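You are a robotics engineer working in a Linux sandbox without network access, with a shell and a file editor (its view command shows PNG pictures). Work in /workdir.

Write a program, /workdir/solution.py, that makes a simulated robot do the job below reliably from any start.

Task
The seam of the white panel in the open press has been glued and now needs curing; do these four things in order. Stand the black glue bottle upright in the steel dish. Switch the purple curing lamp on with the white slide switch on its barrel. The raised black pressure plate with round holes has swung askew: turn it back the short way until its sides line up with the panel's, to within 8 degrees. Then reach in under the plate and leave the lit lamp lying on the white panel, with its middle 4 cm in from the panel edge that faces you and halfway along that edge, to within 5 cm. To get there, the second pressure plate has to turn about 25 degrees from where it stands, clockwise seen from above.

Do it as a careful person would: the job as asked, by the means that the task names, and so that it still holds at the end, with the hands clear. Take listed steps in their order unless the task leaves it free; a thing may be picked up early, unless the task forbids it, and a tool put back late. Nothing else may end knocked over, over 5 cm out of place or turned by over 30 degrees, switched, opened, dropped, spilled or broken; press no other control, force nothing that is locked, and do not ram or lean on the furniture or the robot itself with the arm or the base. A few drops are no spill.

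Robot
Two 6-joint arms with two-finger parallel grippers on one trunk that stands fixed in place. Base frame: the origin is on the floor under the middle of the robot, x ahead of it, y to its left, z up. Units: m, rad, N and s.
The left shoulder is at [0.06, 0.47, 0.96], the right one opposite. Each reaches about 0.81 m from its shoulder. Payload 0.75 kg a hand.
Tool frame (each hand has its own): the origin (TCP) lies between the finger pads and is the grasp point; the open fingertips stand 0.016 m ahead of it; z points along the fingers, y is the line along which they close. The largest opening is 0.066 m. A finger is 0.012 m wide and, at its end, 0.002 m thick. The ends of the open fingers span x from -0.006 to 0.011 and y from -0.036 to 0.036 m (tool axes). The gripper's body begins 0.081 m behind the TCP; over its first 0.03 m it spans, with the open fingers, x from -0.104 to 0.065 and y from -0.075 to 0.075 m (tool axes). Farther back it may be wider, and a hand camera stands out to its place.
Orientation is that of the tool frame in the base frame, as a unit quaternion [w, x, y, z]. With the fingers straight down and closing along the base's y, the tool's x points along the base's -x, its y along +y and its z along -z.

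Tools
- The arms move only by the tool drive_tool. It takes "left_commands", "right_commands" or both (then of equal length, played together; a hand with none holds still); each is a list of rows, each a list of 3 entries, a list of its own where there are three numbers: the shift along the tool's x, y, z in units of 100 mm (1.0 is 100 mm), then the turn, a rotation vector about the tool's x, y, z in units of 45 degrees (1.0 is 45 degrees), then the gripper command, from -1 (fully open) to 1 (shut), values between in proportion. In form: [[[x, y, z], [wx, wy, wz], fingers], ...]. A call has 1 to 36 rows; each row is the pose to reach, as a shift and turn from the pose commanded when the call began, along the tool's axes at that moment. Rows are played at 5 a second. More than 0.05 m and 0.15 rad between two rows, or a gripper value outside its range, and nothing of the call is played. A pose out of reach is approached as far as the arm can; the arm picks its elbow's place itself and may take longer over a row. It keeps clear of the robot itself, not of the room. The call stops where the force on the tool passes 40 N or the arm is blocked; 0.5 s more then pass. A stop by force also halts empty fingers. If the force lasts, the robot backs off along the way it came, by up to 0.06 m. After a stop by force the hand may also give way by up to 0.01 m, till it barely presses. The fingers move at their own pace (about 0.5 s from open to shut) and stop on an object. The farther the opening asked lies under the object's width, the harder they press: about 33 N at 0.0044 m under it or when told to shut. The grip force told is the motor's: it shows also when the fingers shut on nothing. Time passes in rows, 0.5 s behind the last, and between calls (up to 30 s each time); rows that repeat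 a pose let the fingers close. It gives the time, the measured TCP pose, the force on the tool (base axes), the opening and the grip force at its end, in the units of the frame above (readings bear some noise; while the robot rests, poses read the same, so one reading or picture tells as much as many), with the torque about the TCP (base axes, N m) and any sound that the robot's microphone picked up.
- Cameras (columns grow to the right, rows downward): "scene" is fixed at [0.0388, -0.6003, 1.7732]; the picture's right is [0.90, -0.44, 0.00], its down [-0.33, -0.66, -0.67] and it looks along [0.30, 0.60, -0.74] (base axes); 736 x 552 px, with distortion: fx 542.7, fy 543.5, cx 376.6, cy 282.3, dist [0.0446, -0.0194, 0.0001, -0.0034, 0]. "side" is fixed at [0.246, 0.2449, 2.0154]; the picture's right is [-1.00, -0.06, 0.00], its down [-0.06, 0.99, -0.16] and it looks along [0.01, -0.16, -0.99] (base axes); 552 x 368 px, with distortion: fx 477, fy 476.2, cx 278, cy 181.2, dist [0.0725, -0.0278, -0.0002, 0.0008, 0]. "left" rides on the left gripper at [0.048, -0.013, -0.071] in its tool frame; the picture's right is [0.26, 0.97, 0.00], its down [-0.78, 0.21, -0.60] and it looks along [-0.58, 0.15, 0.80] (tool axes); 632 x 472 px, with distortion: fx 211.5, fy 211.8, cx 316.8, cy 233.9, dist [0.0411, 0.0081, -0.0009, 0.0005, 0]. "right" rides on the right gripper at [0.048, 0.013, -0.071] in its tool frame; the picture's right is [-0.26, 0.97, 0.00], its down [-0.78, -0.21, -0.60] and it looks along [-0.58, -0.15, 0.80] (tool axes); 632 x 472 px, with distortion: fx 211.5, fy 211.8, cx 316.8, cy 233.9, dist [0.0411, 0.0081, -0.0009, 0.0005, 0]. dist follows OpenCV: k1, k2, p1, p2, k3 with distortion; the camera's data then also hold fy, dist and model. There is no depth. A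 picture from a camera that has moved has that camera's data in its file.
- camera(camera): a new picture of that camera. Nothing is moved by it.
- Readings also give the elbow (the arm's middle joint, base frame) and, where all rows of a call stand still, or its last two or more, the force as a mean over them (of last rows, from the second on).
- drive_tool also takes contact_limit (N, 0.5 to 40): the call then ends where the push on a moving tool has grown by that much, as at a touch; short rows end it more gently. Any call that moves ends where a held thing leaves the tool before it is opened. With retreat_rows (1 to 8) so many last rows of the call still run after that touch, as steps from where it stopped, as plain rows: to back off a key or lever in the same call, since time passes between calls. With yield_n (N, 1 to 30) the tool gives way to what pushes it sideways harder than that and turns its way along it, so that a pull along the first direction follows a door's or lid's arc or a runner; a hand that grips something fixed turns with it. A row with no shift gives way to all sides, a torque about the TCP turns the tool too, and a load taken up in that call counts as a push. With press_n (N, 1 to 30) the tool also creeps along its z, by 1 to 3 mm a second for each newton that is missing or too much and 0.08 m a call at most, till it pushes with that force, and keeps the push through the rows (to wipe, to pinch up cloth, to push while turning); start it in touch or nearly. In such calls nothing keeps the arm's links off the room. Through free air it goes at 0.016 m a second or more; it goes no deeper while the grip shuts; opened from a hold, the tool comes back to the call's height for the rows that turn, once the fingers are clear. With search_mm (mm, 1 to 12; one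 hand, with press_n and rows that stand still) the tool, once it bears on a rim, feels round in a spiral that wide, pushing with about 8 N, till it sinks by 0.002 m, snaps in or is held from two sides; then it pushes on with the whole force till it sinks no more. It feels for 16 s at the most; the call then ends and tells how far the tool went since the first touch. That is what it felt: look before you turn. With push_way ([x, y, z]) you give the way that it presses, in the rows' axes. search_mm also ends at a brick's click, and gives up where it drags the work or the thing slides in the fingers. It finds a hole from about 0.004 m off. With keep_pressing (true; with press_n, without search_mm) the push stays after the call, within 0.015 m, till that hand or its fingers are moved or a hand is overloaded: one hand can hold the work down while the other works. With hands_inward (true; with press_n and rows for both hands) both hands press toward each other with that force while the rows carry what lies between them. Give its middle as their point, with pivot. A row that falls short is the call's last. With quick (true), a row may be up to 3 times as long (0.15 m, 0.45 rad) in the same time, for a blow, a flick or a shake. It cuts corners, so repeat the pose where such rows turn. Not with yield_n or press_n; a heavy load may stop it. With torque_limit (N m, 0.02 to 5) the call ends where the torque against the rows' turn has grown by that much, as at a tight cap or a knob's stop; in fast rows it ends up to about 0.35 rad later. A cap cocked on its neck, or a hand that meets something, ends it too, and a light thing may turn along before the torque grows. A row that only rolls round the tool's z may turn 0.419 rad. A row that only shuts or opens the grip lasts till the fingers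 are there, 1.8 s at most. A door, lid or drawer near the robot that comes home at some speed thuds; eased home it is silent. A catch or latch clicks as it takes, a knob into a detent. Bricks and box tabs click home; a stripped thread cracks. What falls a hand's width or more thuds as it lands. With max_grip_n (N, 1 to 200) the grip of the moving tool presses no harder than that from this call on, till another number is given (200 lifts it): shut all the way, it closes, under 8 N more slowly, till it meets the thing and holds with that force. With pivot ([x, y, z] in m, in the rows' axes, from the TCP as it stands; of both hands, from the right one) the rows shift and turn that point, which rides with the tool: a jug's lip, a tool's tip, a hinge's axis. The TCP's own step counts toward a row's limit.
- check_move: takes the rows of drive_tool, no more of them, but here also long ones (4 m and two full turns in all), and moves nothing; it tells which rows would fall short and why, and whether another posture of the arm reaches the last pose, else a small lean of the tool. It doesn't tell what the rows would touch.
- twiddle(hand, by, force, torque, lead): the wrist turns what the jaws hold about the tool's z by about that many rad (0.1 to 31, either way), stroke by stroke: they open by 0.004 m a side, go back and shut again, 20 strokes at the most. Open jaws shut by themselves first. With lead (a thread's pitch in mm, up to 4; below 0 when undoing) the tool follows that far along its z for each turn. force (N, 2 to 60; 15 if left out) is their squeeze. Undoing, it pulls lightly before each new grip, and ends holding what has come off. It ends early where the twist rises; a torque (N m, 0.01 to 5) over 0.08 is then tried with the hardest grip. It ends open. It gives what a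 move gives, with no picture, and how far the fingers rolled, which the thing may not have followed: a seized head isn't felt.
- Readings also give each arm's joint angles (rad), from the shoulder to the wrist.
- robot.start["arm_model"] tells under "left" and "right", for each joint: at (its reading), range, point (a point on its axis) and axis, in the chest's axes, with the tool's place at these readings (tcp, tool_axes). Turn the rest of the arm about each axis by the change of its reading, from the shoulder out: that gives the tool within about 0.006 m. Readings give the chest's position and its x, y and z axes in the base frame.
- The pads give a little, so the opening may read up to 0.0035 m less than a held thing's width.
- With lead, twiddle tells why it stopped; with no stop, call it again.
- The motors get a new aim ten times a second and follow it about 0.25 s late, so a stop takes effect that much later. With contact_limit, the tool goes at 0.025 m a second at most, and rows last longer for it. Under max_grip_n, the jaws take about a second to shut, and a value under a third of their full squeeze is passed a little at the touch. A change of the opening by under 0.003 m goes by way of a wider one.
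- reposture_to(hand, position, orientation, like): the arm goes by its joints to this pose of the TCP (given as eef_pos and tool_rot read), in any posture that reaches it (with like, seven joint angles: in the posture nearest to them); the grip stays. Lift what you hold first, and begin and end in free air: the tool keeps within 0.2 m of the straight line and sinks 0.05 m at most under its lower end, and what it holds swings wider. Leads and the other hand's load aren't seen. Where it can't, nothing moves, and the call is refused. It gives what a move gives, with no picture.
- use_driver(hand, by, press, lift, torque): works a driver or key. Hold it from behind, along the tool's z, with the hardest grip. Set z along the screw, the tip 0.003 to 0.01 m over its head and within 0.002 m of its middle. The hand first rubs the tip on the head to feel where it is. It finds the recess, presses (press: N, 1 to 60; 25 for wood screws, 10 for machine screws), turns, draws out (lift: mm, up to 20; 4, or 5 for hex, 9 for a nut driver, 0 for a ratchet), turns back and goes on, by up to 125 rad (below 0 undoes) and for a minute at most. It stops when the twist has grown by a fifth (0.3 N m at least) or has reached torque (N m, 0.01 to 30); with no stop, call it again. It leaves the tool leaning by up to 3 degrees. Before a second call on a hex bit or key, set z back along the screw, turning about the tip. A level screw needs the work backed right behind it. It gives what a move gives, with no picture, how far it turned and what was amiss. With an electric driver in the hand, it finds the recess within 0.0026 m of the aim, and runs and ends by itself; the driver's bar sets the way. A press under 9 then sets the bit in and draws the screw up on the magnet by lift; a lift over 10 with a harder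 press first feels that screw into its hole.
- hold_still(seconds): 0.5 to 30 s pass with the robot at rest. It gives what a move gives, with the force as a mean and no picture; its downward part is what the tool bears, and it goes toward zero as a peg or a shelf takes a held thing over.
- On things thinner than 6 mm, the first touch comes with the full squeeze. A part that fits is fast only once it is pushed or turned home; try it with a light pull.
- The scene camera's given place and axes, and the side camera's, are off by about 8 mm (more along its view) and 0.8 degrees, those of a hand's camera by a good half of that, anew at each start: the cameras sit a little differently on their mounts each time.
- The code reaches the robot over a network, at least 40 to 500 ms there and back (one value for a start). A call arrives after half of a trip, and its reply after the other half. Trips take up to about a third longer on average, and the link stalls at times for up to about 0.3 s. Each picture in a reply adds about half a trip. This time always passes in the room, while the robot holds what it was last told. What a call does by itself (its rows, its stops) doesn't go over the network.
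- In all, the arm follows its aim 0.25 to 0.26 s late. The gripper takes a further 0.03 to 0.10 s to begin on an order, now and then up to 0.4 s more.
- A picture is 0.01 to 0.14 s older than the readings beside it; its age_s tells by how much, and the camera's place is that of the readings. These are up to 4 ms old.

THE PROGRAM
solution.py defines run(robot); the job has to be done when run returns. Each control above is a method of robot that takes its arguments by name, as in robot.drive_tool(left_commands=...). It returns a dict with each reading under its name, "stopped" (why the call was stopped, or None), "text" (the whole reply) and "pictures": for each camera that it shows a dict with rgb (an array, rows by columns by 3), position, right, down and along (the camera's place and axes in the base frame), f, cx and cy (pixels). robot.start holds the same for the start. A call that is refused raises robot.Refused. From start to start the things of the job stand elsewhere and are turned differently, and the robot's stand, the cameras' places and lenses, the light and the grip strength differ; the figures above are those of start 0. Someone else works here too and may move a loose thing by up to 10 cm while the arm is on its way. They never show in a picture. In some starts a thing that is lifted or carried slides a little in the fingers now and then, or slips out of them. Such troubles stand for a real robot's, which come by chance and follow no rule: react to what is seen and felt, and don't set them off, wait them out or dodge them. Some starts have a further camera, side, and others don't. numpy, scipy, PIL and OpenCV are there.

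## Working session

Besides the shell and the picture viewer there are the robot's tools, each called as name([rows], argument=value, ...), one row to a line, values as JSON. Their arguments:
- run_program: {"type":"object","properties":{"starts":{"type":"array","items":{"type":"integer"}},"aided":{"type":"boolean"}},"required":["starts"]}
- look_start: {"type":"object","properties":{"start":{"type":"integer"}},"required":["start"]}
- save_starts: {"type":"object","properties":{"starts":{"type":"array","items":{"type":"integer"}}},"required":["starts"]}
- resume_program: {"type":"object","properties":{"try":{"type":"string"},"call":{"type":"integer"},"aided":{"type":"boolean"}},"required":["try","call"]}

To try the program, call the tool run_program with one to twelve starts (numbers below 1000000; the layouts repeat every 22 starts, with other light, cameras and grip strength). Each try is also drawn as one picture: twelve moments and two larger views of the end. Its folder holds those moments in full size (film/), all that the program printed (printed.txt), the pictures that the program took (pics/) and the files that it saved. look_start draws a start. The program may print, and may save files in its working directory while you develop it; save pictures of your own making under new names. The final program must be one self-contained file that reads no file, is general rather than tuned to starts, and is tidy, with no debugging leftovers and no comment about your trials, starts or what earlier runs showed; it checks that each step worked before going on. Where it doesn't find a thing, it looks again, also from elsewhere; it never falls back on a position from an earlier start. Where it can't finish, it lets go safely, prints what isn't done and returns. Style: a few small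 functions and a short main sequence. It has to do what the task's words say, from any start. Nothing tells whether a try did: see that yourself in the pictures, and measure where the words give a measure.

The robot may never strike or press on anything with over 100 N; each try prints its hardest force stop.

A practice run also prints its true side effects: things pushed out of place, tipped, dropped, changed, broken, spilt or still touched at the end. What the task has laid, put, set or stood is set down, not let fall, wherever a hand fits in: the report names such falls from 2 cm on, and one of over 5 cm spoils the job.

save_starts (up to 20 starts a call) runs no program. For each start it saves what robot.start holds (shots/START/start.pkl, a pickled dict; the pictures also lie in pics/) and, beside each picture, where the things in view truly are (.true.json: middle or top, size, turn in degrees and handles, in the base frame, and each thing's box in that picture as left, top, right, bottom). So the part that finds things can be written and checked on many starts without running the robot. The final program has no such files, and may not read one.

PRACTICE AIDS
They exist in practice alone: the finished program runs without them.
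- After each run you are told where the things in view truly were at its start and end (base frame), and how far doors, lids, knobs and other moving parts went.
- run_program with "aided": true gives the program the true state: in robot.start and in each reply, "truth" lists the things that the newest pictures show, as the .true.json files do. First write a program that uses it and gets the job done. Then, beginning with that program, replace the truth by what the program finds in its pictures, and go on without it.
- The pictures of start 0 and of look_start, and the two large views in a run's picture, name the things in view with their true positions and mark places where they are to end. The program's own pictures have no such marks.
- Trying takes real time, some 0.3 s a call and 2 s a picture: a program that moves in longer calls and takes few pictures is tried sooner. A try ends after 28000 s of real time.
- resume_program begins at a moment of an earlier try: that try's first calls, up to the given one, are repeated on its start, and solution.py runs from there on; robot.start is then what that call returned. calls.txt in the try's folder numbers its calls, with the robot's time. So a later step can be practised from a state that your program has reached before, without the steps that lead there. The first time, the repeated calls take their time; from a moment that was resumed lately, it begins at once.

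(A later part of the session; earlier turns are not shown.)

```bash
cd /workdir/dev; cat p7_task.py
```

```text
# ---------------------------------------------------------------- looking around

FINDERS = {LAMP: find_lamp, BOTTLE: find_bottle, DISH: find_dish, PLATE: find_plate}
MIDDLES = {LAMP: (0, 0, 0.02), BOTTLE: (0, 0, 0.06), DISH: (0, 0, 0.04), PLATE: (-PLATE_HALF, 0, PLATE_Z)}
TABLE_SPOTS = {"left": [(-0.15, 0.27), (-0.17, 0.1), (-0.02, 0.27), (-0.18, -0.05)],
               "right": [(-0.17, -0.06), (-0.2, -0.22), (-0.17, 0.1), (-0.17, 0.25)]}


def middle(body, places):
    return apply(places[body], np.array(MIDDLES[body]))[0]


def around_it(body, view, places):
    return [item for item in places.items() if item[0] is not body] + view.hiders


def in_sight(view, point, scene):
    point = apply(inv(view.pose), point)
    return view.shows(view.pixels(point), 20)[0] and first_hits(seen_from(view.pose, scene), point)[0][0] > 0.9


def observe(arm, *wanted):
    """Look with a hand camera and bring the places and the hold up to date. The view's `seen` lists the bodies found."""
    view, places, tool = arm.look(), arm.places, arm.tool()
    view.seen, in_hand = [], arm.held and arm.held[0]
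    if in_hand:
        scene = [item for item in around_it(in_hand, view, places) if item[0] is not DISH]
        frame, evidence = locate(view, in_hand, tool, (0.005, 0.001, 0.005, 0.02, 0.1, 0.02), scene, arm.held[1], 0.6)
        debug("hand", evidence, pose_vector(inv(tool) @ frame @ inv(arm.held[1])) * [1000, 1000, 1000, 57, 57, 57])
        if evidence > 20:
            arm.held = (in_hand, inv(tool) @ frame)
        view.hiders.append((in_hand, tool @ arm.held[1]))
    for body, find in FINDERS.items():
        if arm.calibrated and body is not in_hand:
            scene = around_it(body, view, places)
            widely = body in wanted or body not in places or in_sight(view, middle(body, places), scene)
            frame = find(view, scene, places.get(body), widely)
            if frame is not None:
                debug("seen", body, frame, places)
                places[body] = frame
                view.seen.append(body)
    return view


def viewpoint(arm, target, distance, avoid=()):
    """A posture from which the hand camera shows a point well, away from earlier camera positions."""
    yaw, pitch, roll, scale = choices(np.radians(range(-100, 101, 20)), np.radians(range(5, 96, 15)), [0, np.pi], [0.85, 1, 1.25])
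    tools = aim(np.zeros(3), yaw, pitch, roll)
    sight = apply(arm.mount, unit(np.array([0, -0.45, 1])) * distance * scale[:, None])
    tools[:, :3, 3] = target - np.einsum("nij,nj->ni", tools[:, :3, :3], sight)
    eyes, joints = (tools @ arm.mount)[:, :3, 3], arm.reach(tools)
    fixed = [(body, arm.places[body]) for body in (PRESS, PLATE)]
    probes = target + 0.05 * np.r_[np.eye(3), -np.eye(3)[:2]] + 0.005 * UP
    shown = np.mean([first_hits(seen_from(pose(probe), fixed), eyes - probe)[0] > 1 for probe in probes], 0)
    worth = 3 * shown - 2 * abs(unit(eyes - target)[:, 2] - 0.7) - 0.1 * abs(joints - arm.joints).sum(1)
    for eye in avoid:
        worth -= 2 * np.exp(-(np.linalg.norm(eyes - eye, axis=1) / 0.1) ** 2)
    room = arm.clearance(joints)
    if room.max() < 0.025:
        raise Setback(f"the {arm.name} hand has no place to look from")
    return joints[np.argmax(np.where(room >= 0.025, worth, -np.inf))]


def take_turn(arm):
    """Clear the other arm away, and have this one take its bearings if it has not yet."""
    arm.other.park()
    if not arm.calibrated:
        arm.park()
        observe(arm)


def survey(arm, *wanted):
    """Look from one place after another until each wanted body has been seen afresh; gives the last view."""
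    missing, eyes = set(wanted), []
    for arm in (arm, arm.other):
        take_turn(arm)
        arm.grip(OPEN)
        spots = [np.r_[spot, TABLE_Z + 0.03] for spot in TABLE_SPOTS[arm.name]]
        for count in range(len(spots) + 2):
            known = [middle(body, arm.places) for body in wanted if body in missing and body in arm.places]
            target = known[0] if known and count < 2 else spots[count % len(spots)]
            try:
                arm.go(viewpoint(arm, target, 0.24, eyes))
            except Setback:
                continue
            view = observe(arm, *missing)
            eyes.append(view.pose[:3, 3])
            missing -= set(view.seen)
            if not missing:
                return view
    raise Setback("a thing is nowhere to be seen")


def nearest_arm(arms, body):
    places = arms[0].places
    if body not in places:
        return arms[body is LAMP]
    return min(arms, key=lambda arm: np.linalg.norm(arm.shoulder[:2, 3] - places[body][:2, 3]))


# ---------------------------------------------------------------- picking up and putting down


class Grips:
    """Ways to take a body: tool poses in its frame before and after the fingers have aligned it, and their drawbacks."""

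    def __init__(self, body, before, after, costs, width, opening, standoff):
        self.body, self.before, self.after, self.costs = body, before, after, costs
        self.width, self.opening, self.standoff = width, opening, standoff


class Goals:
    """Poses at which a body may be put, their drawbacks, the height to come down from, and what it may stand in."""

    def __init__(self, frames, costs, hover, touching=()):
        self.frames, self.costs, self.hover, self.touching = frames, costs, hover, list(touching)


def bottle_grips():
    height, yaw, pitch, roll, short = choices([0.06, 0.074], np.radians(range(0, 360, 10)), np.radians([8, 14, 20, 26, 32, 40, 48]), [0, np.pi], [0, 0.006])
    tools = aim(height[:, None] * UP, yaw, pitch, roll)
    tools[:, :3, 3] -= short[:, None] * tools[:, :3, 2]
    return Grips(BOTTLE, tools, tools, 0.6 * short + 0.005 * abs(pitch - 0.5), 0.045, OPEN, 0.06)


def lamp_grips(spots, pitches, ends):
    along, pitch, end, roll, lean, skew = choices(spots, np.radians(pitches), ends, [0, np.pi], [-0.22, 0, 0.22], [-0.25, 0, 0.25])
    points = np.c_[along, 0 * along, 0.004 + 0.016 * np.sin(pitch) + 0.006 * np.cos(pitch)]
    after, before = aim(points, end, pitch, roll), spin(2, skew) @ spin(0, lean) @ aim(np.zeros(3), end, pitch, roll)
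    before[:, :3, 3] = points + 0.012 * abs(lean)[:, None] * UP
    return Grips(LAMP, before, after, 0.04 * abs(lean) + 0.02 * abs(skew) + 0.006 * (along > 0.04), 0.024, 0.048, 0.045)


def pick_room(arm, grips, frames):
    tools = frames @ grips.before
    tools, floor = tools.reshape(-1, 4, 4), apply(frames, grips.body.skin)[..., 2].min()
    contact = dict(opening=grips.opening, touching=[grips.body], floor=floor)
    return np.minimum(arm.room(tools, backed(tools, grips.standoff / 2), **contact), 0.004 + arm.room(backed(tools, grips.standoff), **contact))


def put_room(arm, grips, hold, goals):
    tools = goals.frames @ hold
    contact = dict(opening=grips.opening, held=(grips.body, inv(hold)), touching=goals.touching, floor=goals.frames[:, 2, 3].min())
    return np.minimum(arm.room(tools, raised(tools, goals.hover), **contact), arm.room(backed(tools, grips.standoff), **contact))


def best_goal(arm, grips, hold, goals, start, needed):
    """The worth and the pose of the roomiest goal that the wrist comes to from a tool pose without winding round."""
    room = put_room(arm, grips, hold, goals)
    winding = abs(arm.reach(goals.frames @ hold) - arm.reach(start)).max(1)
    worth = np.where((room > needed) & ((winding < 2.6) | (grips.body is LAMP)), room - goals.costs - 0.002 * winding, -np.inf)
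    return worth.max(), goals.frames[np.argmax(worth)]


def plan_move(arms, grips, goals, needed):
    """The arm and the grip's index that bring a body to one of the goals with most room, or None."""
    frame, options = arms[0].places[grips.body], []
    for arm in arms:
        room = pick_room(arm, grips, frame)
        order = [index for index in np.argsort(grips.costs - room) if room[index] > needed]
        for index in order[:20] + order[20::1 + len(order) // 30]:
            worth, goal = best_goal(arm, grips, grips.after[index], goals, frame @ grips.after[index], needed)
            if worth > -np.inf:
                options.append((min(room[index], worth + 0.005) + 0.3 * worth - grips.costs[index], arm, index, goal))
    for worth, arm, index, goal in sorted(options, key=lambda option: -option[0])[:8]:
        hold = grips.after[index]
        try:
            ends = arm.reach(np.array([raised(frame @ grips.before[index], 0.008), raised(goal @ hold, goals.hover)]))
            arm.route(*ends, opening=grips.width, held=(grips.body, inv(hold)), floor=TABLE_Z)
            debug("plan", arm, worth, frame @ grips.before[index], goal)
            return arm, index
        except Setback:
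            continue
    return None


def approach(arm, body, pose_on_body, opening, standoff):
    """Bring the tool to a standoff from its pose on a body, and see that the body is still where it was."""
    take_turn(arm)
    planned = arm.places[body]
    arm.grip(opening)
    arm.go(arm.reach(standoff(planned @ pose_on_body)))
    view = observe(arm, body)
    if body not in view.seen:
        raise Setback("the thing is not in front of the hand")
    if np.linalg.norm((arm.places[body] - planned)[:3, 3]) > 0.015:
        raise Setback("the thing has been moved")
    return view


def pick_up(arm, grips, index):
    body, places = grips.body, arm.places
    planned = places[body]
    approach(arm, body, grips.before[index], grips.opening, lambda tool: backed(tool, grips.standoff))
    tool = places[body] @ grips.before[index]
    if body is BOTTLE and planned[2, 2] > 0.7:
        tool = flat_pose(*places[body][:3, 3], yaw_of(planned)) @ grips.before[index]
    arm.settle(backed(tool, grips.standoff / 2), 0.003)
    arm.settle(tool)
    arm.grip(0)
    debug("grip", arm)
    if abs(arm.opening - grips.width) > 0.007:
        raise Setback("the fingers missed")
    arm.held = (body, inv(grips.after[index]))
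    del places[body]
    arm.glide(raised(arm.tool(), 0.008))


def put_down(arm, grips, goals_now):
    """Carry the held body to the best of the goals, looking again on the way; set it down by feel and draw back."""
    for _ in range(7):
        observe(arm)
        goals, hold = goals_now(), inv(arm.held[1])
        worth, goal = best_goal(arm, grips, hold, goals, arm.tool(), -0.002)
        if worth == -np.inf:
            raise Setback("there is no room to put the thing down")
        above = raised(goal @ hold, goals.hover)
        if arm.miss(above) < 0.015:
            break
        arm.go(arm.reach(above), 0.6 if arm.miss(above) > 0.16 else 1, floor=TABLE_Z)
    else:
        raise Setback("the thing does not get to its place")
    arm.settle(above, 0.004)
    arm.feel(goal @ hold, -UP, 0.007, 0.02)
    if arm.tool()[2, 3] > (goal @ hold)[2, 3] + 0.015:
        arm.glide(above)
        raise Setback("something is in the way under the thing")
    arm.held, arm.places[grips.body] = None, goal
    arm.grip(grips.opening)
    arm.glide(backed(arm.tool(), grips.standoff))


def move(arms, grips, goals_now, needed):
    """Take a body to one of the goals if there is a way with the needed room, and see where it has come to rest."""
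    plan = plan_move(arms, grips, goals_now(), needed)
    if plan:
        arm, index = plan
        pick_up(arm, grips, index)
        put_down(arm, grips, goals_now)
        if grips.body not in observe(arm, grips.body).seen:
            survey(arm, grips.body)
    return bool(plan)


# ---------------------------------------------------------------- the four steps

LAMP_GOAL = np.array([-PANEL_HALF + 0.04, 0.0])
BOTTLE_GRIPS = bottle_grips()
REAR_GRIPS = lamp_grips([-0.06], [40, 44, 48, 53], [0])
ANY_GRIPS = lamp_grips([-0.062, -0.04, -0.015, 0.01, 0.028, 0.053], [40, 46, 53, 62, 75, 90], [0, np.pi])


def stand_bottle(arms):
    places = arms[0].places

    def in_dish():
        frames = places[DISH] @ raised(spin(2, np.radians(range(0, 360, 12))), DISH_FLOOR)
        return Goals(frames, np.zeros(len(frames)), 0.055, [DISH])

    def done():
        return places[BOTTLE][2, 2] > 0.95 and np.linalg.norm((places[BOTTLE] - places[DISH])[:2, 3]) < 0.04

    survey(nearest_arm(arms, BOTTLE), BOTTLE, DISH, *([] if LAMP in places else [LAMP]))
    if not done() and not move(arms, BOTTLE_GRIPS, in_dish, 0.002):
        raise Setback("no way to take the bottle")
    if not done():
        raise Setback("the bottle does not stand in the dish")


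def fetch_lamp(arms):
    """Lay the lamp out in the open, turned so that a hand can take it from behind and bring it to the panel."""
    x, y, yaw = choices([-0.21, -0.23], np.arange(-0.25, 0.21, 0.05), np.radians(range(-100, 101, 20)))
    frames = spin(2, yaw)
    frames[:, :3, 3] = np.c_[x, y, np.full(len(x), TABLE_Z)]
    worth = np.full(len(frames), -np.inf)
    for arm, hold in itertools.product(arms, REAR_GRIPS.after[REAR_GRIPS.costs == 0][:6]):
        room = put_room(arm, REAR_GRIPS, hold, Goals(frames, 0, 0.02))
        winding = abs(arm.reach(frames @ hold) - arm.reach(flat_pose(*LAMP_GOAL, PANEL_Z + 0.015) @ hold)).max(1)
        worth = np.fmax(worth, np.where(room > 0.011, room - 0.004 * winding, np.nan))
    frames, worth = frames[worth > -1], worth[worth > -1]
    costs = 0.02 * np.linalg.norm((frames - arms[0].places[LAMP])[:, :2, 3], axis=1) + 0.7 * (0.02 - worth)
    if not len(frames) or not move(arms, ANY_GRIPS, lambda: Goals(frames, costs, 0.015), 0.002):
        raise Setback("no way to take the lamp")


def fingertip_poses(point, yaw, pitch, roll, push):
    """Tool poses with the shut fingers' foremost corner in the push direction at a point."""
    tools = aim(point, yaw, pitch, roll)
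    corners = box((-0.0017, 0.0079), (-0.003, 0.003), [0.016])
    weights = np.exp((push @ tools[:, :3, :3]) @ corners.T / 0.001)
    tools[:, :3, 3] -= np.einsum("nij,nj->ni", tools[:, :3, :3], weights @ corners / weights.sum(1, keepdims=True))
    return tools


def switch_is_on(view, places):
    slide = switch_slide(view, places[LAMP], around_it(LAMP, view, places))
    debug("switch", slide)
    return LAMP in view.seen and slide > 0.8


def plan_switch(arms):
    """The arm, and the tool's pose on the lamp, that press on the switch with most room, or None."""
    lamp = arms[0].places[LAMP]
    yaw, pitch, roll = np.radians(choices(range(0, 360, 15), [50, 60, 70, 80], range(0, 360, 30)))
    tools = fingertip_poses((SWITCH_OFF, 0, SWITCH_TOP), yaw, pitch, roll, -UP)
    eyes = (tools @ arms[0].mount)[:, :3, 3]
    costs = 0.015 * (1.4 - pitch) + 0.02 * (1 - unit(eyes)[:, 2])
    rooms = np.array([np.minimum(arm.room(lamp @ tools, lamp @ flat_pose(0.015, 0) @ tools, opening=0, touching=[LAMP], floor=TABLE_Z),
                                 arm.room(raised(lamp @ tools, 0.035), opening=OPEN, touching=[LAMP])) for arm in arms])
    which, index = np.unravel_index(np.argmax(np.where(rooms > 0.01, rooms - costs, -1)), rooms.shape)
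    debug("plan", arms[which], rooms[which, index], lamp @ tools[index], lamp)
    return (arms[which], tools[index]) if rooms[which, index] > 0.01 else None


def stroke_switch(arm, on_switch):
    """Press the shut fingertips on the switch and draw them toward the lamp's tip."""
    tool, way = arm.places[LAMP] @ on_switch, arm.places[LAMP][:3, 0]
    arm.grip(0)
    arm.settle(raised(tool, 0.012))
    if not arm.feel(tool, -UP, 0.016, 0.005):
        raise Setback("the fingers missed the switch")
    start = arm.tool()
    for _ in range(7):
        left = SWITCH_TRAVEL + 0.005 - (arm.tool() - start)[:3, 3] @ way
        if left > 0.001:
            arm.glide(pose(way * min(left, 0.005)) @ arm.tool())
    arm.glide(raised(arm.tool(), 0.05))
    arm.grip(OPEN)


def light_lamp(arms):
    places = arms[0].places
    survey(nearest_arm(arms, LAMP), LAMP)
    plan = plan_switch(arms)
    if not plan:
        fetch_lamp(arms)
        plan = plan_switch(arms)
    if not plan:
        raise Setback("no way to reach the switch")
    arm, on_switch = plan
    view = approach(arm, LAMP, on_switch, OPEN, lambda tool: raised(tool, 0.035))
    for _ in range(2):
        if LAMP in view.seen and not switch_is_on(view, places):
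            stroke_switch(arm, on_switch)
            view = observe(arm, LAMP)
    if not switch_is_on(view, places):
        raise Setback("the switch is not seen to be on")


def push_plate(arms, goal):
    """Push the near side of the plate, at the end that stands out, as far as turns it to an angle; gives the arm."""
    places = arms[0].places
    askew = yaw_of(places[PLATE])
    yaw, pitch, roll = np.radians(choices(range(-30, 31, 10), [0, 10, 20], range(0, 360, 45)))
    tools = fingertip_poses((-PLATE_TOUCH, 0.095 * np.sign(askew), PLATE_Z), yaw, pitch, roll, np.array([1.0, 0, 0]))
    before = places[PLATE] @ flat_pose(-0.035, 0) @ tools
    rooms = np.array([arm.room(before, places[PLATE] @ tools, opening=0, touching=[PLATE]) for arm in arms])
    rooms[np.isnan([arm.reach(tools).sum(1) for arm in arms])] = -1
    which, index = np.unravel_index(np.argmax(rooms - 0.01 * abs(yaw) - 0.01 * abs(pitch - 0.2)), rooms.shape)
    arm, tool = arms[which], tools[index]
    debug("plan", arm, rooms[which][index], tool, np.eye(4))
    take_turn(arm)
    arm.grip(0)
    arm.go(arm.reach(before[index]))
    observe(arm)
    arm.settle(places[PLATE] @ flat_pose(-0.01, 0) @ tool)
    for turn in np.r_[np.linspace(askew, goal, 2 + int(abs(askew) / 0.08))[1:], goal, goal]:
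        if (spin(2, turn) @ tool - arm.tool())[0, 3] > 0.0015:
            arm.glide(spin(2, turn) @ tool, 0.006)
            debug("push", arm, spin(2, turn) @ tool)
        places[PLATE] = spin(2, turn)
    arm.glide(flat_pose(-0.05, 0) @ arm.tool())
    return arm


def square_plate(arms):
    """Push and look until the plate is square; what one push falls short or goes too far is made up for in the next."""
    places, further = arms[0].places, 0.0
    for _ in range(3):
        askew = yaw_of(places[PLATE])
        if abs(askew) < np.radians(3):
            return
        survey(push_plate(arms, -further * np.sign(askew)), PLATE)
        further = np.clip(further + yaw_of(places[PLATE]) * np.sign(askew), -0.1, 0.1)
    if abs(yaw_of(places[PLATE])) > np.radians(5):
        raise Setback("the plate is still askew")


def lay_lamp(arms):
    places = arms[0].places

    def on_panel():
        yaw, deeper = choices(np.radians(range(-40, 41, 10)), [0.0, 0.005])
        frames = spin(2, yaw)
        frames[:, :3, 3] = np.r_[LAMP_GOAL, PANEL_Z] + np.outer(deeper, [1, 0, 0])
        return Goals(frames, 0.003 * abs(yaw) - 0.5 * deeper, 0.015)

    def done():
        return abs(places[LAMP][2, 3] - PANEL_Z) < 0.01 and np.linalg.norm(places[LAMP][:2, 3] - LAMP_GOAL) < 0.03

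    survey(nearest_arm(arms, LAMP), LAMP)
    if not done() and not move(arms, REAR_GRIPS, on_panel, 0.01):
        fetch_lamp(arms)
        if not move(arms, REAR_GRIPS, on_panel, 0.002):
            raise Setback("no way to bring the lamp to the panel")
    if not done():
        raise Setback("the lamp does not lie at its place")


def let_go(arm):
    """Set down what the hand still holds at the nearest free spot of the table, and draw the hand back."""
    if arm.held:
        body, frame = arm.held[0], arm.tool() @ arm.held[1]
        grips, spots = BOTTLE_GRIPS if body is BOTTLE else ANY_GRIPS, table_lattice(0.04, 8)
        try:
            arm.drive([arm.command] * 3)
            if abs(arm.opening - grips.width) < 0.01:
                put_down(arm, grips, lambda: Goals(spots, 0.05 * np.linalg.norm((spots - frame)[:, :2, 3], axis=1), 0.015))
        except Setback as setback:
            print(f"Setback: {setback}.")
        if arm.held and abs(arm.opening - grips.width) < 0.01:
            arm.feel(arm.tool(), -UP, 0.007, 0.25)
        if arm.held:
            arm.held, arm.places[body] = None, levelled(arm.tool() @ arm.held[1], TABLE_Z)
    if arm.clearance(arm.joints[None])[0] < 0.015:
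        arm.grip(max(arm.fingers, 0.048) if arm.opening > 0.005 else 0)
        ways = np.array([backed(arm.tool(), 0.04), raised(arm.tool(), 0.04), flat_pose(-0.04, 0) @ arm.tool()])
        arm.glide(ways[np.argmax(arm.clearance(arm.reach(ways)))])


def set_up(robot):
    places = {PRESS: np.eye(4), STAND: np.eye(4)}
    arms = [Arm(robot, name, places) for name in ("left", "right")]
    arms[0].other, arms[1].other = arms[1], arms[0]
    hiders = arms[0].bodies() + arms[1].bodies()
    pictures = robot.start["pictures"]
    quality, press, askew = max((fit_press(View(pictures[name]), hiders) for name in ("scene", "side") if name in pictures), key=lambda fit: fit[0])
    places.update({STAND: inv(press), PLATE: spin(2, askew)})
    return arms


STEPS = [("the glue bottle stands in the dish", stand_bottle), ("the lamp is switched on", light_lamp),
         ("the plate lines up with the panel", square_plate), ("the lamp lies on the panel", lay_lamp)]


def run(robot):
    arms = set_up(robot)
    for number, (name, step) in enumerate(STEPS):
        for _ in range(6):
            try:
                print("STEP", name)
                step(arms)
                break
            except Setback as setback:
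                print(f"Setback: {setback}.")
                for arm in arms:
                    let_go(arm)
        else:
            print("Not done:", "; ".join(name for name, _ in STEPS[number:]))
            break
    for arm in arms:
        arm.park()
```

```bash
cd /workdir/dev; cat dbg.py tap.py rp.py t9.py t12.py sim.py mock.py
```

```text
import pickle
LOG = []
NAMES = {LAMP: "lamp", BOTTLE: "bottle", DISH: "dish", PLATE: "plate"}
def say(*a):
    LOG.append(("say", " ".join(map(str, a))))
def ypr(T):
    return Rotation.from_matrix(T[:3, :3] @ TOOL_AXES[:3, :3].T).as_euler("ZYX", degrees=True).round()
def debug(kind, *a):
    if kind == "look":
        arm, view, before, found, share = a
        d = pose_vector(inv(before) @ arm.tool())
        LOG.append(("view", arm.name, view.pose, view.hiders and [(0, f) for _, f in view.hiders], {NAMES.get(b, "press" if b is PRESS else "stand"): f for b, f in arm.places.items()}, arm.held and (NAMES[arm.held[0]], arm.tool() @ arm.held[1]), arm.tool()))
        say("look", sum(e[0] == "view" for e in LOG) - 1, arm.name[0], arm.tool()[:3, 3].round(3), ypr(arm.tool()), "d", round(np.linalg.norm(d[:3]) * 1000, 1), round(np.linalg.norm(d[3:]) * 57.3, 1), round(found), round(share, 2))
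    elif kind == "settle":
        say("settle", a[2], round(a[0].miss(a[1]) * 1000, 1), (a[0].friction * 1000).round())
    elif kind == "route":
        if len(a[2]) > 2: say("route", a[1], len(a[2]))
    elif kind == "plan":
        say("plan", a[0].name, round(a[1] * 1000), a[2][:3, 3].round(3), ypr(a[2]), "to", a[3][:3, 3].round(3), round(np.degrees(yaw_of(a[3]))))
    elif kind == "seen":
        b, f, places = a
        say("  seen", NAMES[b], f[:3, 3].round(3), round(np.degrees(yaw_of(f)), 1), round(f[2, 2], 2))
    elif kind == "down":
        say("down", ((a[0].tool()[:3, 3] - a[1]) * 1000).round(1), round(a[2] * 1000))
    elif kind == "push":
        say("push", ((a[0].tool() - a[1])[:3, 3] * 1000).round(1))
    elif kind == "grip":
        say("grip", a[0].opening)
    elif kind == "plate":
        say("    plate", round(a[0]), round(np.degrees(yaw_of(a[1])), 1))
    elif kind in ("bottle", "lamp", "dish"):
        say("    " + kind, *[np.round(v, 2) for v in a])
    else:
        say(kind, *[np.round(v, 2) for v in a])
class Tap:
    def __init__(self, robot):
        self.robot, self.start, self.truth = robot, robot.start, robot.start.get("truth")
        self.Refused = robot.Refused
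    def __getattr__(self, name):
        def call(**k):
            r = getattr(self.robot, name)(**k)
            LOG.append((name, k, r))
            if r.get("truth"): self.truth = r["truth"]
            if r.get("stopped"): say("STOPPED", r["text"][:400])
            return r
        return call
def named(things):
    o = {}
    for t in things:
        for k, n in dict(bottle='glue bottle', dish='dish', lamp='curing lamp', plate='pressure plate', panel='cover panel', switch='lamp switch').items():
            if t['name'].endswith(n): o[k] = t
    return o
def true_places(things):
    tr = named(things); base = inv(flat_pose(*tr['panel']['centre'][:2]))
    places = {PRESS: np.eye(4), STAND: base, PLATE: flat_pose(0, 0, 0, np.radians(tr['plate']['now']))}
    for k, b in (('bottle', BOTTLE), ('dish', DISH), ('lamp', LAMP)):
        if k in tr: places[b] = base @ flat_pose(*tr[k]['centre'][:2], .8, np.radians(tr[k]['yaw']))
    return places

plain_run, plain_print = run, print
def print(*a):
    say("PRINT", *a)
    if not str(a[0]).startswith("STEP"): plain_print(*a)
def run(robot):
    try:
        plain_run(Tap(robot))
    finally:
        pickle.dump((robot.start, LOG), open("log.pkl", "wb"))
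        open("say.txt", "w").write("\n".join(e[1] for e in LOG if e[0] == "say"))
# rp.py RUN i j k ... : overlay of the program's belief on its hand views
from mock import *
import pickle
from mont import mont
g=load('p6_find.py','dbg.py');globals().update(g)
BODY=dict(press=PRESS,stand=STAND,plate=PLATE,lamp=LAMP,bottle=BOTTLE,dish=DISH)
def views(run):
    st,L=pickle.load(open(f'/workdir/runs/{run}/log.pkl','rb'));V=[]
    for e in L:
        if e[0]=='camera': pic=e[2]['pictures'][e[1]['camera']]
        elif e[0]=='view':
            v=View(pic);v.name=e[1];v.pose=e[2];v.places={BODY[k]:f for k,f in e[4].items()};v.held=e[5] and (BODY[e[5][0]],e[5][1]);v.tool=e[6]
            v.hiders=list(zip([FINGER,OTHER_FINGER,FINGER,OTHER_FINGER,PALM,LENS,FOREARM,UPPER_ARM],[f for _,f in e[3]]));V.append(v)
    return V
def wire(v,scene,sc=2,gam=.55):
    im=cv2.resize((255*np.clip(v.rgb/1.1,0,1)**gam).astype(np.uint8),None,fx=sc,fy=sc,interpolation=cv2.INTER_CUBIC)
    for b,f in scene:
        P=apply(inv(v.pose)@f,b.points);k=P[:,2]>.02
        if b is PRESS: k&=~np.isnan(b.shades[b.part])
        for u,i in zip((v.pixels(P[k])+.5)*sc-.5,b.part[k]):
            if abs(u).max()<5000: cv2.circle(im,(int(u[0]),int(u[1])),1,[(255,0,0),(0,255,0),(0,160,255),(255,255,0),(255,0,255)][i%5],-1)
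    return im
if __name__=='__main__':
    V=views(sys.argv[1]);I=[int(a) for a in sys.argv[2:]]
    mont([wire(V[i],list(V[i].places.items())+V[i].hiders[:2]+([V[i].held] if V[i].held else [])) for i in I],'/workdir/m0.png',2 if len(I)<=4 else 3,800 if len(I)<=4 else 600,1)
from rp import *
def show(v,body,frame,leeway=(0.006, 0.006, 0.001, 0.01, 0.01, 0.06),size=None):
    scene=[i for i in v.places.items() if i[0] is not body]+v.hiders
    f,ev=locate(v,body,frame,leeway,scene)
    m=Match(v,lambda x:seen_from(v.pose,[(body,f@small_pose(x))]+scene),1,np.zeros(6));o,s=m.edges(np.zeros(6),3)
    c=m.pixels.mean(0);r=size or max(abs(m.pixels-c).max()*1.15,30);sc=300/r
    A=np.array([[sc,0,300-c[0]*sc],[0,sc,300-c[1]*sc]])
    im=cv2.warpAffine((255*np.clip(v.rgb/1.1,0,1)**.6).astype(np.uint8),A,(600,600),flags=cv2.INTER_CUBIC)
    for p,a,b in zip(m.pixels,o,s):
        u=A@np.r_[p,1];cv2.circle(im,(int(u[0]),int(u[1])),2,(0,255,0) if b*(abs(a)<1.5)>.5 else (255,0,0),-1)
    cv2.putText(im,'%.0f/%d'%(ev,len(o)),(30,30),0,.8,(255,255,0),2);print(round(ev),f[:3,3].round(4))
    return im
if __name__=='__main__':
    V=views('007_start0');a=flat_pose(-.202,.165,.8);b=flat_pose(-.083,.314,.812)
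    mont([show(V[i],BOTTLE,f) for i,f in((1,a),(2,a),(3,a),(4,a),(6,b),(7,b),(8,b),(17,b))],'/workdir/m0.png',4,450,1)
from rp import *
def tru(s): return true_places(json.load(open(f'/workdir/shots/{s}/pics/000_scene.true.json'))['things'])
def dish_set():
    for run in ['007_start0','008_start19','009_start0','009_start19']+[f'010_start{k}' for k in range(1,7)]:
        s=int(run.split('start')[1]);d=tru(s)[DISH][:2,3]
        for i,v in enumerate(views(run)[:14]):
            if run=='010_start3' and i>=3: d=np.array([-.151,.218])
            if v.name=='left' or i%3==0: yield run,i,v,d,[x for x in v.places.items() if x[0] is not DISH]+v.hiders+([v.held] if v.held else [])
X,Y=np.mgrid[-0.36:0.16:0.002, -0.48:0.52:0.002]
ring = np.abs(0)+np.add.outer(np.arange(-44, 45), 1j * np.arange(-44, 45)) * 0.002
def maps(view,scene,radius,height,variants):
    points = apply(inv(view.pose), np.dstack([X, Y, np.full(X.shape, TABLE_Z + height)]))
    coarse = points[2::4, 2::4]
    free = first_hits(seen_from(view.pose, scene), coarse.reshape(-1, 3))[0].reshape(coarse.shape[:2]) > 1
    free = cv2.resize(cv2.erode(np.float32(free & view.shows(view.pixels(coarse))), None), X.shape[::-1])
    weight = np.exp(-((abs(ring) - radius) / 0.002) ** 2);weight/=weight.sum();px=view.pixels(points);out=[]
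    for lo,hi,eps in variants:
        d=cv2.GaussianBlur(view.grey,(0,0),lo) if lo else view.grey
        if hi: d=d-cv2.GaussianBlur(view.grey,(0,0),hi)
        top=sample(d,px);slope = (cv2.Sobel(top, -1, 0, 1) + 1j * cv2.Sobel(top, -1, 1, 0)) / 8
        out.append(fftconvolve(free * slope ** 2 / (abs(slope) ** 2 + eps), weight*np.exp(-2j * np.angle(ring)), "same").real)
    return np.array(out),fftconvolve(free,weight,'same')
VAR=[(0,1.5,1e-5),(0,3,3e-5),(0,3,1e-4),(1,4,3e-5),(0,0,3e-4),(0,0,1e-3)]
if __name__=='__main__':
  R=[]
  for run,i,v,d,sc in dish_set():
    a,fa=maps(v,sc,.073,.042,VAR);b,fb=maps(v,sc,.063,.012,VAR);f=(fa+fb)/2;dist=np.hypot(X-d[0],Y-d[1]);ok=(X>-.28)&(abs(Y-.01)<.43)
    row=[len(R),bool(v.held),f[dist<.003].mean()]
    for s in (a+b)/np.sqrt(np.maximum(f,.2)):
        k=np.argmax(s*(dist<.025));row+=[s.flat[k],dist.flat[k],s[ok&(dist>.025)].max()]
    R.append(row)
  np.save('/tmp/t12.npy',R)
# offline planning test with perfect perception
from mock import *
import types
g=load('p6_find.py','p7_task.py','dbg.py');globals().update(g)
S=types.SimpleNamespace()
def observe(arm,*w):
    arm.calibrated=True
    for b,f in S.true.items():
        if b not in arm.places and b not in S.taken: arm.places[b]=f
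    return types.SimpleNamespace(seen=list(FINDERS),pose=arm.tool()@arm.mount)
def grip(s,o):
    if o==s.fingers: return
    s.fingers=o;s.drive([s.command]*4)
    if o==0:
        for b,w in((BOTTLE,.045),(LAMP,.024)):
            if b in s.places and b.distance(apply(inv(s.places[b]),s.tool()[:3,3]),.03)[0]<.002: s.opening=s.fingers=w;S.taken.add(b)
def press_down(s,t,w,e,l):
    s.glide(t);S.on=S.on or e>.01;return True
def cm(s,v): return inv(s.tool())@s.places[STAND]@v.pose
g.update(observe=observe,switch_is_on=lambda *a:S.on,fit_press=lambda *a:(100,inv(S.true[STAND]),np.radians(25)),FRICTION=np.full(6,1e-5))
Arm.grip=grip;Arm.feel=press_down;Arm.calibrated_mount=cm
def one(n,jitter=None,verbose=False):
    rb=Mock(g,n%22);S.true=true_places(rb.start['truth']);S.taken=set();S.on=False;del LOG[:]
    if jitter: jitter(S.true)
    g['print']=lambda *a:say('PRINT',*a);t=time.time()
    try: g['run'](rb)
    except Exception as e: say('PRINT crash',repr(e))
    L=[e[1] for e in LOG if e[0]=='say']
    if verbose: print('\n'.join(l for l in L if not l.startswith(('settle','push'))))
    print(n,f'{time.time()-t:.0f}s rows {rb.rows}',' '.join({'plan':lambda w:w[1][0]+w[2],'route':lambda w:'' if w[1]=='0.022' else '('+w[1][3:]+')','PRINT':lambda w:'|' if w[1]=='STEP' else ' '.join(w[1:])}[l.split()[0]](l.split()) for l in L if l.startswith(('plan','PRINT','route'))).replace('  ',' '),flush=True)
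if __name__=='__main__':
    for n in map(int,sys.argv[1:]): one(n,verbose=len(sys.argv)==2)
import sys,copy,json,time
import numpy as np
from data import start
def load(*files):
    g={}
    exec(compile(''.join(open('/workdir/dev/'+f).read() for f in ('p1_geom.py','p2_model.py','p3_vision.py','p4_kin.py','p5_arm.py')+files),'/workdir/solution.py','exec'),g);return g
class Mock:
    class Refused(Exception): pass
    def __init__(s,g,n):
        s.g=g;s.start=start(n);s.start['truth']=json.load(open(f'/workdir/shots/{n}/pics/000_scene.true.json'))['things']
        s.r={k:v for k,v in s.start.items() if k not in('pictures','truth')};s.r['stopped']=None;s.rows=0;s.calls=0
    def drive_tool(s,**k):
        g=s.g;s.calls+=1
        for h,m in(('left',-1),('right',1)):
            if h+'_commands' in k:
                sg=np.array([m,1,1,m,1,m]);T=g['links'](np.delete(s.r[h+'_joint angles'],2)*sg)[2];p=np.eye(4)
                assert len(k[h+'_commands'])<=36
                for a,b,c in k[h+'_commands']:
                    D=g['pose'](np.array(a)/10,np.array(b)*np.pi/4);d=g['pose_vector'](np.linalg.inv(p)@D);p=D;s.rows+=1
                    assert np.linalg.norm(d[:3])<.05 and np.linalg.norm(d[3:])<.15,d
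                s.r[h+'_joint angles']=list(np.insert(g['solve'](T@D)*sg,2,0));s.r[h+'_opening']=(1-c)*.033
        return dict(s.r)
    def camera(s,camera): return dict(pictures=s.start['pictures'])
```

```bash
cd /workdir; cat runs/010_start6/say.txt | cut -c1-220 | head -150; ls runs/010_start6
```

```text
PRINT STEP the glue bottle stands in the dish
route 0.022 5
look 0 l [-0.228  0.462  1.149] [-16.  83.  15.] d 8.2 2.4 154 0.54
    lamp [ -3 -11 -13]
    bottle 6 [-10]
    bottle 6 [-2]
    dish 0.96
  seen dish [-0.104  0.322  0.8  ] 0.0 1.0
    plate 22 24.3
look 1 l [-0.188  0.39   1.035] [-40.  65.  -0.] d 0.0 0.0 70 0.28
    lamp [ 61  61  57 -52 -54]
  seen lamp [-0.162 -0.012  0.8  ] 36.8 1.0
    bottle 6 [7 5]
    bottle 6 [4 1]
    dish 1.07
  seen dish [-0.102  0.322  0.8  ] 0.0 1.0
    plate 27 17.8
  seen plate [0. 0. 0.] 17.8 1.0
look 2 l [-0.144  0.229  0.928] [ -99.   35. -180.] d 5.8 0.9 65 0.49
    lamp [44]
  seen lamp [-0.166 -0.016  0.8  ] 36.7 1.0
    bottle 6 [ 13  12   6 -23]
    bottle 6 [-3 -5]
    dish 0.43
    plate 0 17.8
look 3 l [-0.176  0.27   0.983] [ 2. 51.  2.] d 0.0 0.0 35 0.36
    lamp []
    bottle 6 [42 41 39 38 35 33]
  seen bottle [-0.078  0.146  0.799] 0.5 1.0
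    dish 0.69
    plate -3 16.3
route 0.022 4
plan left 15 [-0.078  0.147  0.873] [-60.  31.  -1.] to [-0.102  0.322  0.812] 12
route 0.022 3
look 4 l [-0.101  0.199  0.909] [-59.  32.   2.] d 3.3 2.0 97 0.5
    lamp [127  95]
  seen lamp [-0.166 -0.014  0.799] 35.3 1.0
    bottle 1 [8]
    bottle 6 [23 22 16 13 13 10]
  seen bottle [-0.076  0.153  0.802] 2.4 1.0
    dish 0.3
    plate 20 24.2
settle 1 1.3 [ 2. 11.  7.  3.  4.  6.]
settle 1 1.2 [ 2. 11.  7.  3.  4.  6.]
grip 0.0449
look 5 l [-0.076  0.15   0.874] [-60.  33.  -1.] d 3.4 0.3 79 0.72
hand 19.93 [-3.73 -0.12  8.56 -0.69 -0.    0.71]
    lamp [23 10]
    lamp [ -37  -72  -79  -85  -88  -92 -102 -117 -137]
    dish 0.22
    plate 0 21.1
route 0.022 4
look 6 l [-0.093  0.215  0.96 ] [-59.  24.  -3.] d 0.3 0.2 64 0.74
hand 26.98 [-3.99  0.34  8.91 -0.54 -0.16  0.96]
    lamp []
    dish 0.22
    plate 9 23.8
look 7 l [-0.109  0.33   0.945] [-48.  32.  -1.] d 0.7 0.2 55 0.53
hand 14.49 [-0.46 -0.33  1.21  0.05  1.24  0.24]
    lamp [45 31]
  seen lamp [-0.167 -0.013  0.799] 34.7 1.0
    dish 0.21
    plate 2 21.1
settle 0 3.2 [ 2. 11.  7.  3.  4.  6.]
down [ 2.  -1.2 -0.5] 10
look 8 l [-0.143  0.372  0.908] [-48.  33.  -2.] d 3.8 1.0 109 0.58
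    lamp [32 13]
  seen lamp [-0.16  -0.011  0.799] 36.6 1.0
    bottle 1 [38]
  seen bottle [-0.099  0.324  0.813] 13.1 1.0
    dish 0.46
    plate 6 21.1
PRINT STEP the lamp is switched on
route 0.022 3
look 9 r [-0.233 -0.252  1.154] [  9.  79. -23.] d 5.0 5.6 176 0.62
    lamp [49]
  seen lamp [-0.168 -0.009  0.8  ] 36.9 1.0
    bottle 1 []
    dish 0.25
    plate 26 24.4
  seen plate [0. 0. 0.] 24.4 1.0
look 10 r [-0.227 -0.1    1.015] [59. 66. -0.] d 3.0 0.7 185 0.79
    lamp [43]
  seen lamp [-0.168 -0.009  0.8  ] 36.2 1.0
    bottle 1 [17]
  seen bottle [-0.105  0.328  0.813] 13.1 1.0
    dish 0.49
    plate 15 23.0
plan left -1000 [-0.165 -0.007  0.85 ] [36. 50.  0.] to [-0.168 -0.009  0.8  ] 36
route 0.022 8
plan right 17 [-0.218 -0.046  0.821] [  36.   62. -180.] to [-0.21 -0.1   0.8 ] 80
route 0.022 3
look 11 r [-0.231 -0.061  0.862] [  35.   62. -180.] d 1.1 0.5 43 0.58
    lamp [141]
  seen lamp [-0.167 -0.009  0.799] 35.7 1.0
    bottle 1 []
    dish 0.13
    plate 0 24.4
settle 1 1.3 [ 2. 11.  8.  3.  4.  1.]
settle 1 1.3 [ 2. 11.  8.  3.  4.  1.]
grip 0.0254
look 12 r [-0.217 -0.046  0.822] [  36.   63. -179.] d 0.0 0.0 10 0.26
hand 55.32 [-1.42 -0.08 -2.1  -0.71 -2.15 -0.6 ]
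    bottle 1 []
    dish 0.08
    plate 0 24.4
route 0.022 7
STOPPED t: 130.9
left_eef_pos: [0.2627, 0.3591, 1.1572]
left_tool_rot: [0.073, 0.217, 0.973, -0.021]
left_contact_force: [0.6, 1.4, 0.3]
left_moment: [-0.04, 0.16, -0.05]
left_opening: 0.0659
left_grip_force: 0.0
left_joint angles: [0.501, -0.468, 0.0, 1.698, 0.0, 1.759, 0.061]
left_elbow: [-0.0119, 0.5091, 1.2549]
right_eef_pos: [0.2442, -0.1669, 0.8574]
right_tool_rot: [0.014, 0.975, -0.02, 0.222]
right
PRINT Setback: the right arm was stopped: stopped in row 13 (right hand): the held thing left the tool; the commanded pose is now the measured one.
PRINT STEP the lamp is switched on
look 13 r [-0.341 -0.05   0.917] [   0.   35. -180.] d 0.9 0.3 77 0.62
    lamp [89 17]
  seen lamp [-0.202 -0.032  0.8  ] 16.0 1.0
    bottle 1 []
    dish 0.6
    plate 0 24.4
plan right 17 [-0.201 -0.034  0.847] [  31.   50. -120.] to [-0.202 -0.032  0.8  ] 16
look 14 r [-0.199 -0.031  0.884] [  32.   50. -120.] d 1.0 0.1 65 0.61
    lamp [86 43]
  seen lamp [-0.202 -0.03   0.8  ] 16.5 1.0
    bottle 1 []
    dish 0.26
    plate 0 24.4
switch 0.09
settle 2 1.5 [ 2. 14.  8.  1.  4.  1.]
down [ 3.2  1.  -0.5] 17
look 15 r [-0.19  -0.027  0.877] [  32.   52. -120.] d 0.6 0.2 77 0.72
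    lamp [71 35]
  seen lamp [-0.197 -0.027  0.8  ] 17.4 1.0
    bottle 1 []
    dish 0.16
    plate 0 24.4
switch 0.96
switch 0.96
PRINT STEP the plate lines up with the panel
plan right 30 [-0.165  0.095  1.11 ] [ 0. 10.  0.] to [0. 0. 0.] 0
look 16 r [-0.224  0.003  1.111] [25. 10.  0.] d 1.3 0.3 147 0.67
    lamp []
    bottle 1 []
calls.txt
film
film.png
log.pkl
pics
printed.txt
say.txt
solution.py
```

```bash
cd /workdir; cat runs/010_start6/say.txt | cut -c1-200 | tail -n +150 | grep -v "^left_\|^right_\|    dish\|    bottle" ; cat runs/010_start6/printed.txt
```

```text
    plate 48 24.5
  seen plate [0. 0. 0.] 24.5 1.0
settle 2 1.0 [ 3. 15.  8.  1.  5.  3.]
push [-3.6  2.2 -0. ]
push [-2.5  1.7 -1.6]
push [-2.9  1.6 -0. ]
push [-3.5  1.6 -1.1]
push [-2.8  2.4 -0.4]
push [-2.8  1.9 -0.1]
push [-1.   1.6 -0.6]
look 17 r [-0.221  0.     1.214] [ 1. 50.  0.] d 1.1 0.1 118 0.64
    lamp []
    plate 61 1.6
  seen plate [0. 0. 0.] 1.6 1.0
PRINT STEP the lamp lies on the panel
look 18 r [-0.273  0.049  1.02 ] [-40.  65.  -0.] d 1.4 0.3 200 0.81
    lamp [93]
  seen lamp [-0.198 -0.028  0.8  ] 17.0 1.0
    plate 17 1.0
route 0.022 7
plan right 20 [-0.258 -0.046  0.821] [ 16.  75. 179.] to [-0.23 -0.25  0.8 ] 100
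look 19 r [-0.266 -0.046  0.867] [  18.   75. -178.] d 1.2 0.3 41 0.6
    lamp [90 72]
  seen lamp [-0.198 -0.027  0.799] 16.7 1.0
    plate 0 1.6
settle 1 0.9 [ 3. 16.  8.  2.  5.  6.]
settle 1 0.8 [ 3. 16.  8.  2.  5.  6.]
grip 0.0254
look 20 r [-0.258 -0.046  0.825] [ 14.  76. 177.] d 0.0 0.0 13 0.42
hand 53.4 [ 1.75 -0.12 -1.2  -1.13 -1.83  0.36]
    plate 0 1.6
route 0.022 7
look 21 r [-0.221 -0.248  1.001] [28. 67.  1.] d 2.0 0.4 105 0.73
hand 41.52 [ 2.05  0.09  0.93  0.47 -7.33  0.01]
    plate 37 1.8
  seen plate [0. 0. 0.] 1.8 1.0
route 0.022 4
look 22 r [-0.212 -0.171  0.931] [ 68.  60. 122.] d 0.0 0.0 26 0.3
hand 39.8 [ 0.83  0.23 -0.81 -0.04 -3.23 -0.43]
    plate 0 1.8
route 0.022 3
look 23 r [-0.223 -0.163  0.833] [  82.   63. -178.] d 0.0 0.0 16 0.35
hand 45.6 [-0.09 -0.2   0.83 -0.44  0.57 -0.1 ]
    plate 0 1.8
settle 0 2.6 [ 3. 16.  8.  2.  5.  6.]
down [2.1 1.4 1.4] 8
STOPPED t: 268.1
PRINT Setback: the right arm was stopped: stopped in row 1 (right hand): the force on the tool passed its limit at 53 N (the readings are from after the stop); the commanded pose is now the measured o
PRINT STEP the lamp lies on the panel
route 0.022 3
look 24 r [-0.228 -0.209  0.89 ] [ 79.  35. 180.] d 1.9 0.6 61 0.49
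    lamp [119]
  seen lamp [-0.208 -0.097  0.801] 79.8 1.0
    plate 0 1.8
route 0.022 6
plan right 14 [-0.219 -0.156  0.82 ] [80. 40. -0.] to [-0.098  0.     0.986] 0
look 25 r [-0.223 -0.189  0.849] [79. 40. -2.] d 1.8 1.2 60 0.66
    lamp [ 91 -50]
  seen lamp [-0.21  -0.095  0.801] 79.9 1.0
    plate 9 1.1
settle 1 2.9 [ 3. 16.  8.  2.  5.  6.]
settle 1 0.8 [ 3. 16.  8.  2.  5.  6.]
grip 0.0257
look 26 r [-0.217 -0.152  0.828] [79. 40. -0.] d 0.1 0.1 50 0.69
hand 23.4 [-0.05 -0.58 -1.38 -0.24  1.22 -0.31]
    plate 3 2.1
route 0.022 5
look 27 r [-0.205 -0.11   1.052] [48. 48.  1.] d 1.6 0.6 166 0.73
hand 18.18 [-1.27  0.26 -1.15 -0.17 -0.34  0.18]
  seen bottle [-0.104  0.33   0.813] 13.6 1.0
  seen dish [-0.106  0.326  0.8  ] 0.0 1.0
    plate 11 2.5
route 0.022 4
look 28 r [-1.570e-01 -1.000e-03  1.015e+00] [-2. 39. -1.] d 1.3 0.2 80 0.75
hand 19.68 [-0.52  0.24 -0.33 -0.17  0.04  0.4 ]
    plate 9 3.2
settle 1 3.9 [ 3. 16.  9.  2.  6.  6.]
down [ 0.4 -1.   4.9] 9
look 29 r [-0.193  0.     1.032] [-0. 39. -0.] d 0.5 0.1 127 0.76
    lamp [ 45 -21]
  seen lamp [-0.1   -0.001  0.986] -0.8 1.0
    plate 21 3.2
route 0.022 3
Setback: the right arm was stopped: stopped in row 13 (right hand): the held thing left the tool; the commanded pose is now the measured one.
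Setback: the right arm was stopped: stopped in row 1 (right hand): the force on the tool passed its limit at 53 N (the readings are from after the stop); the commanded pose is now the measured one.
```

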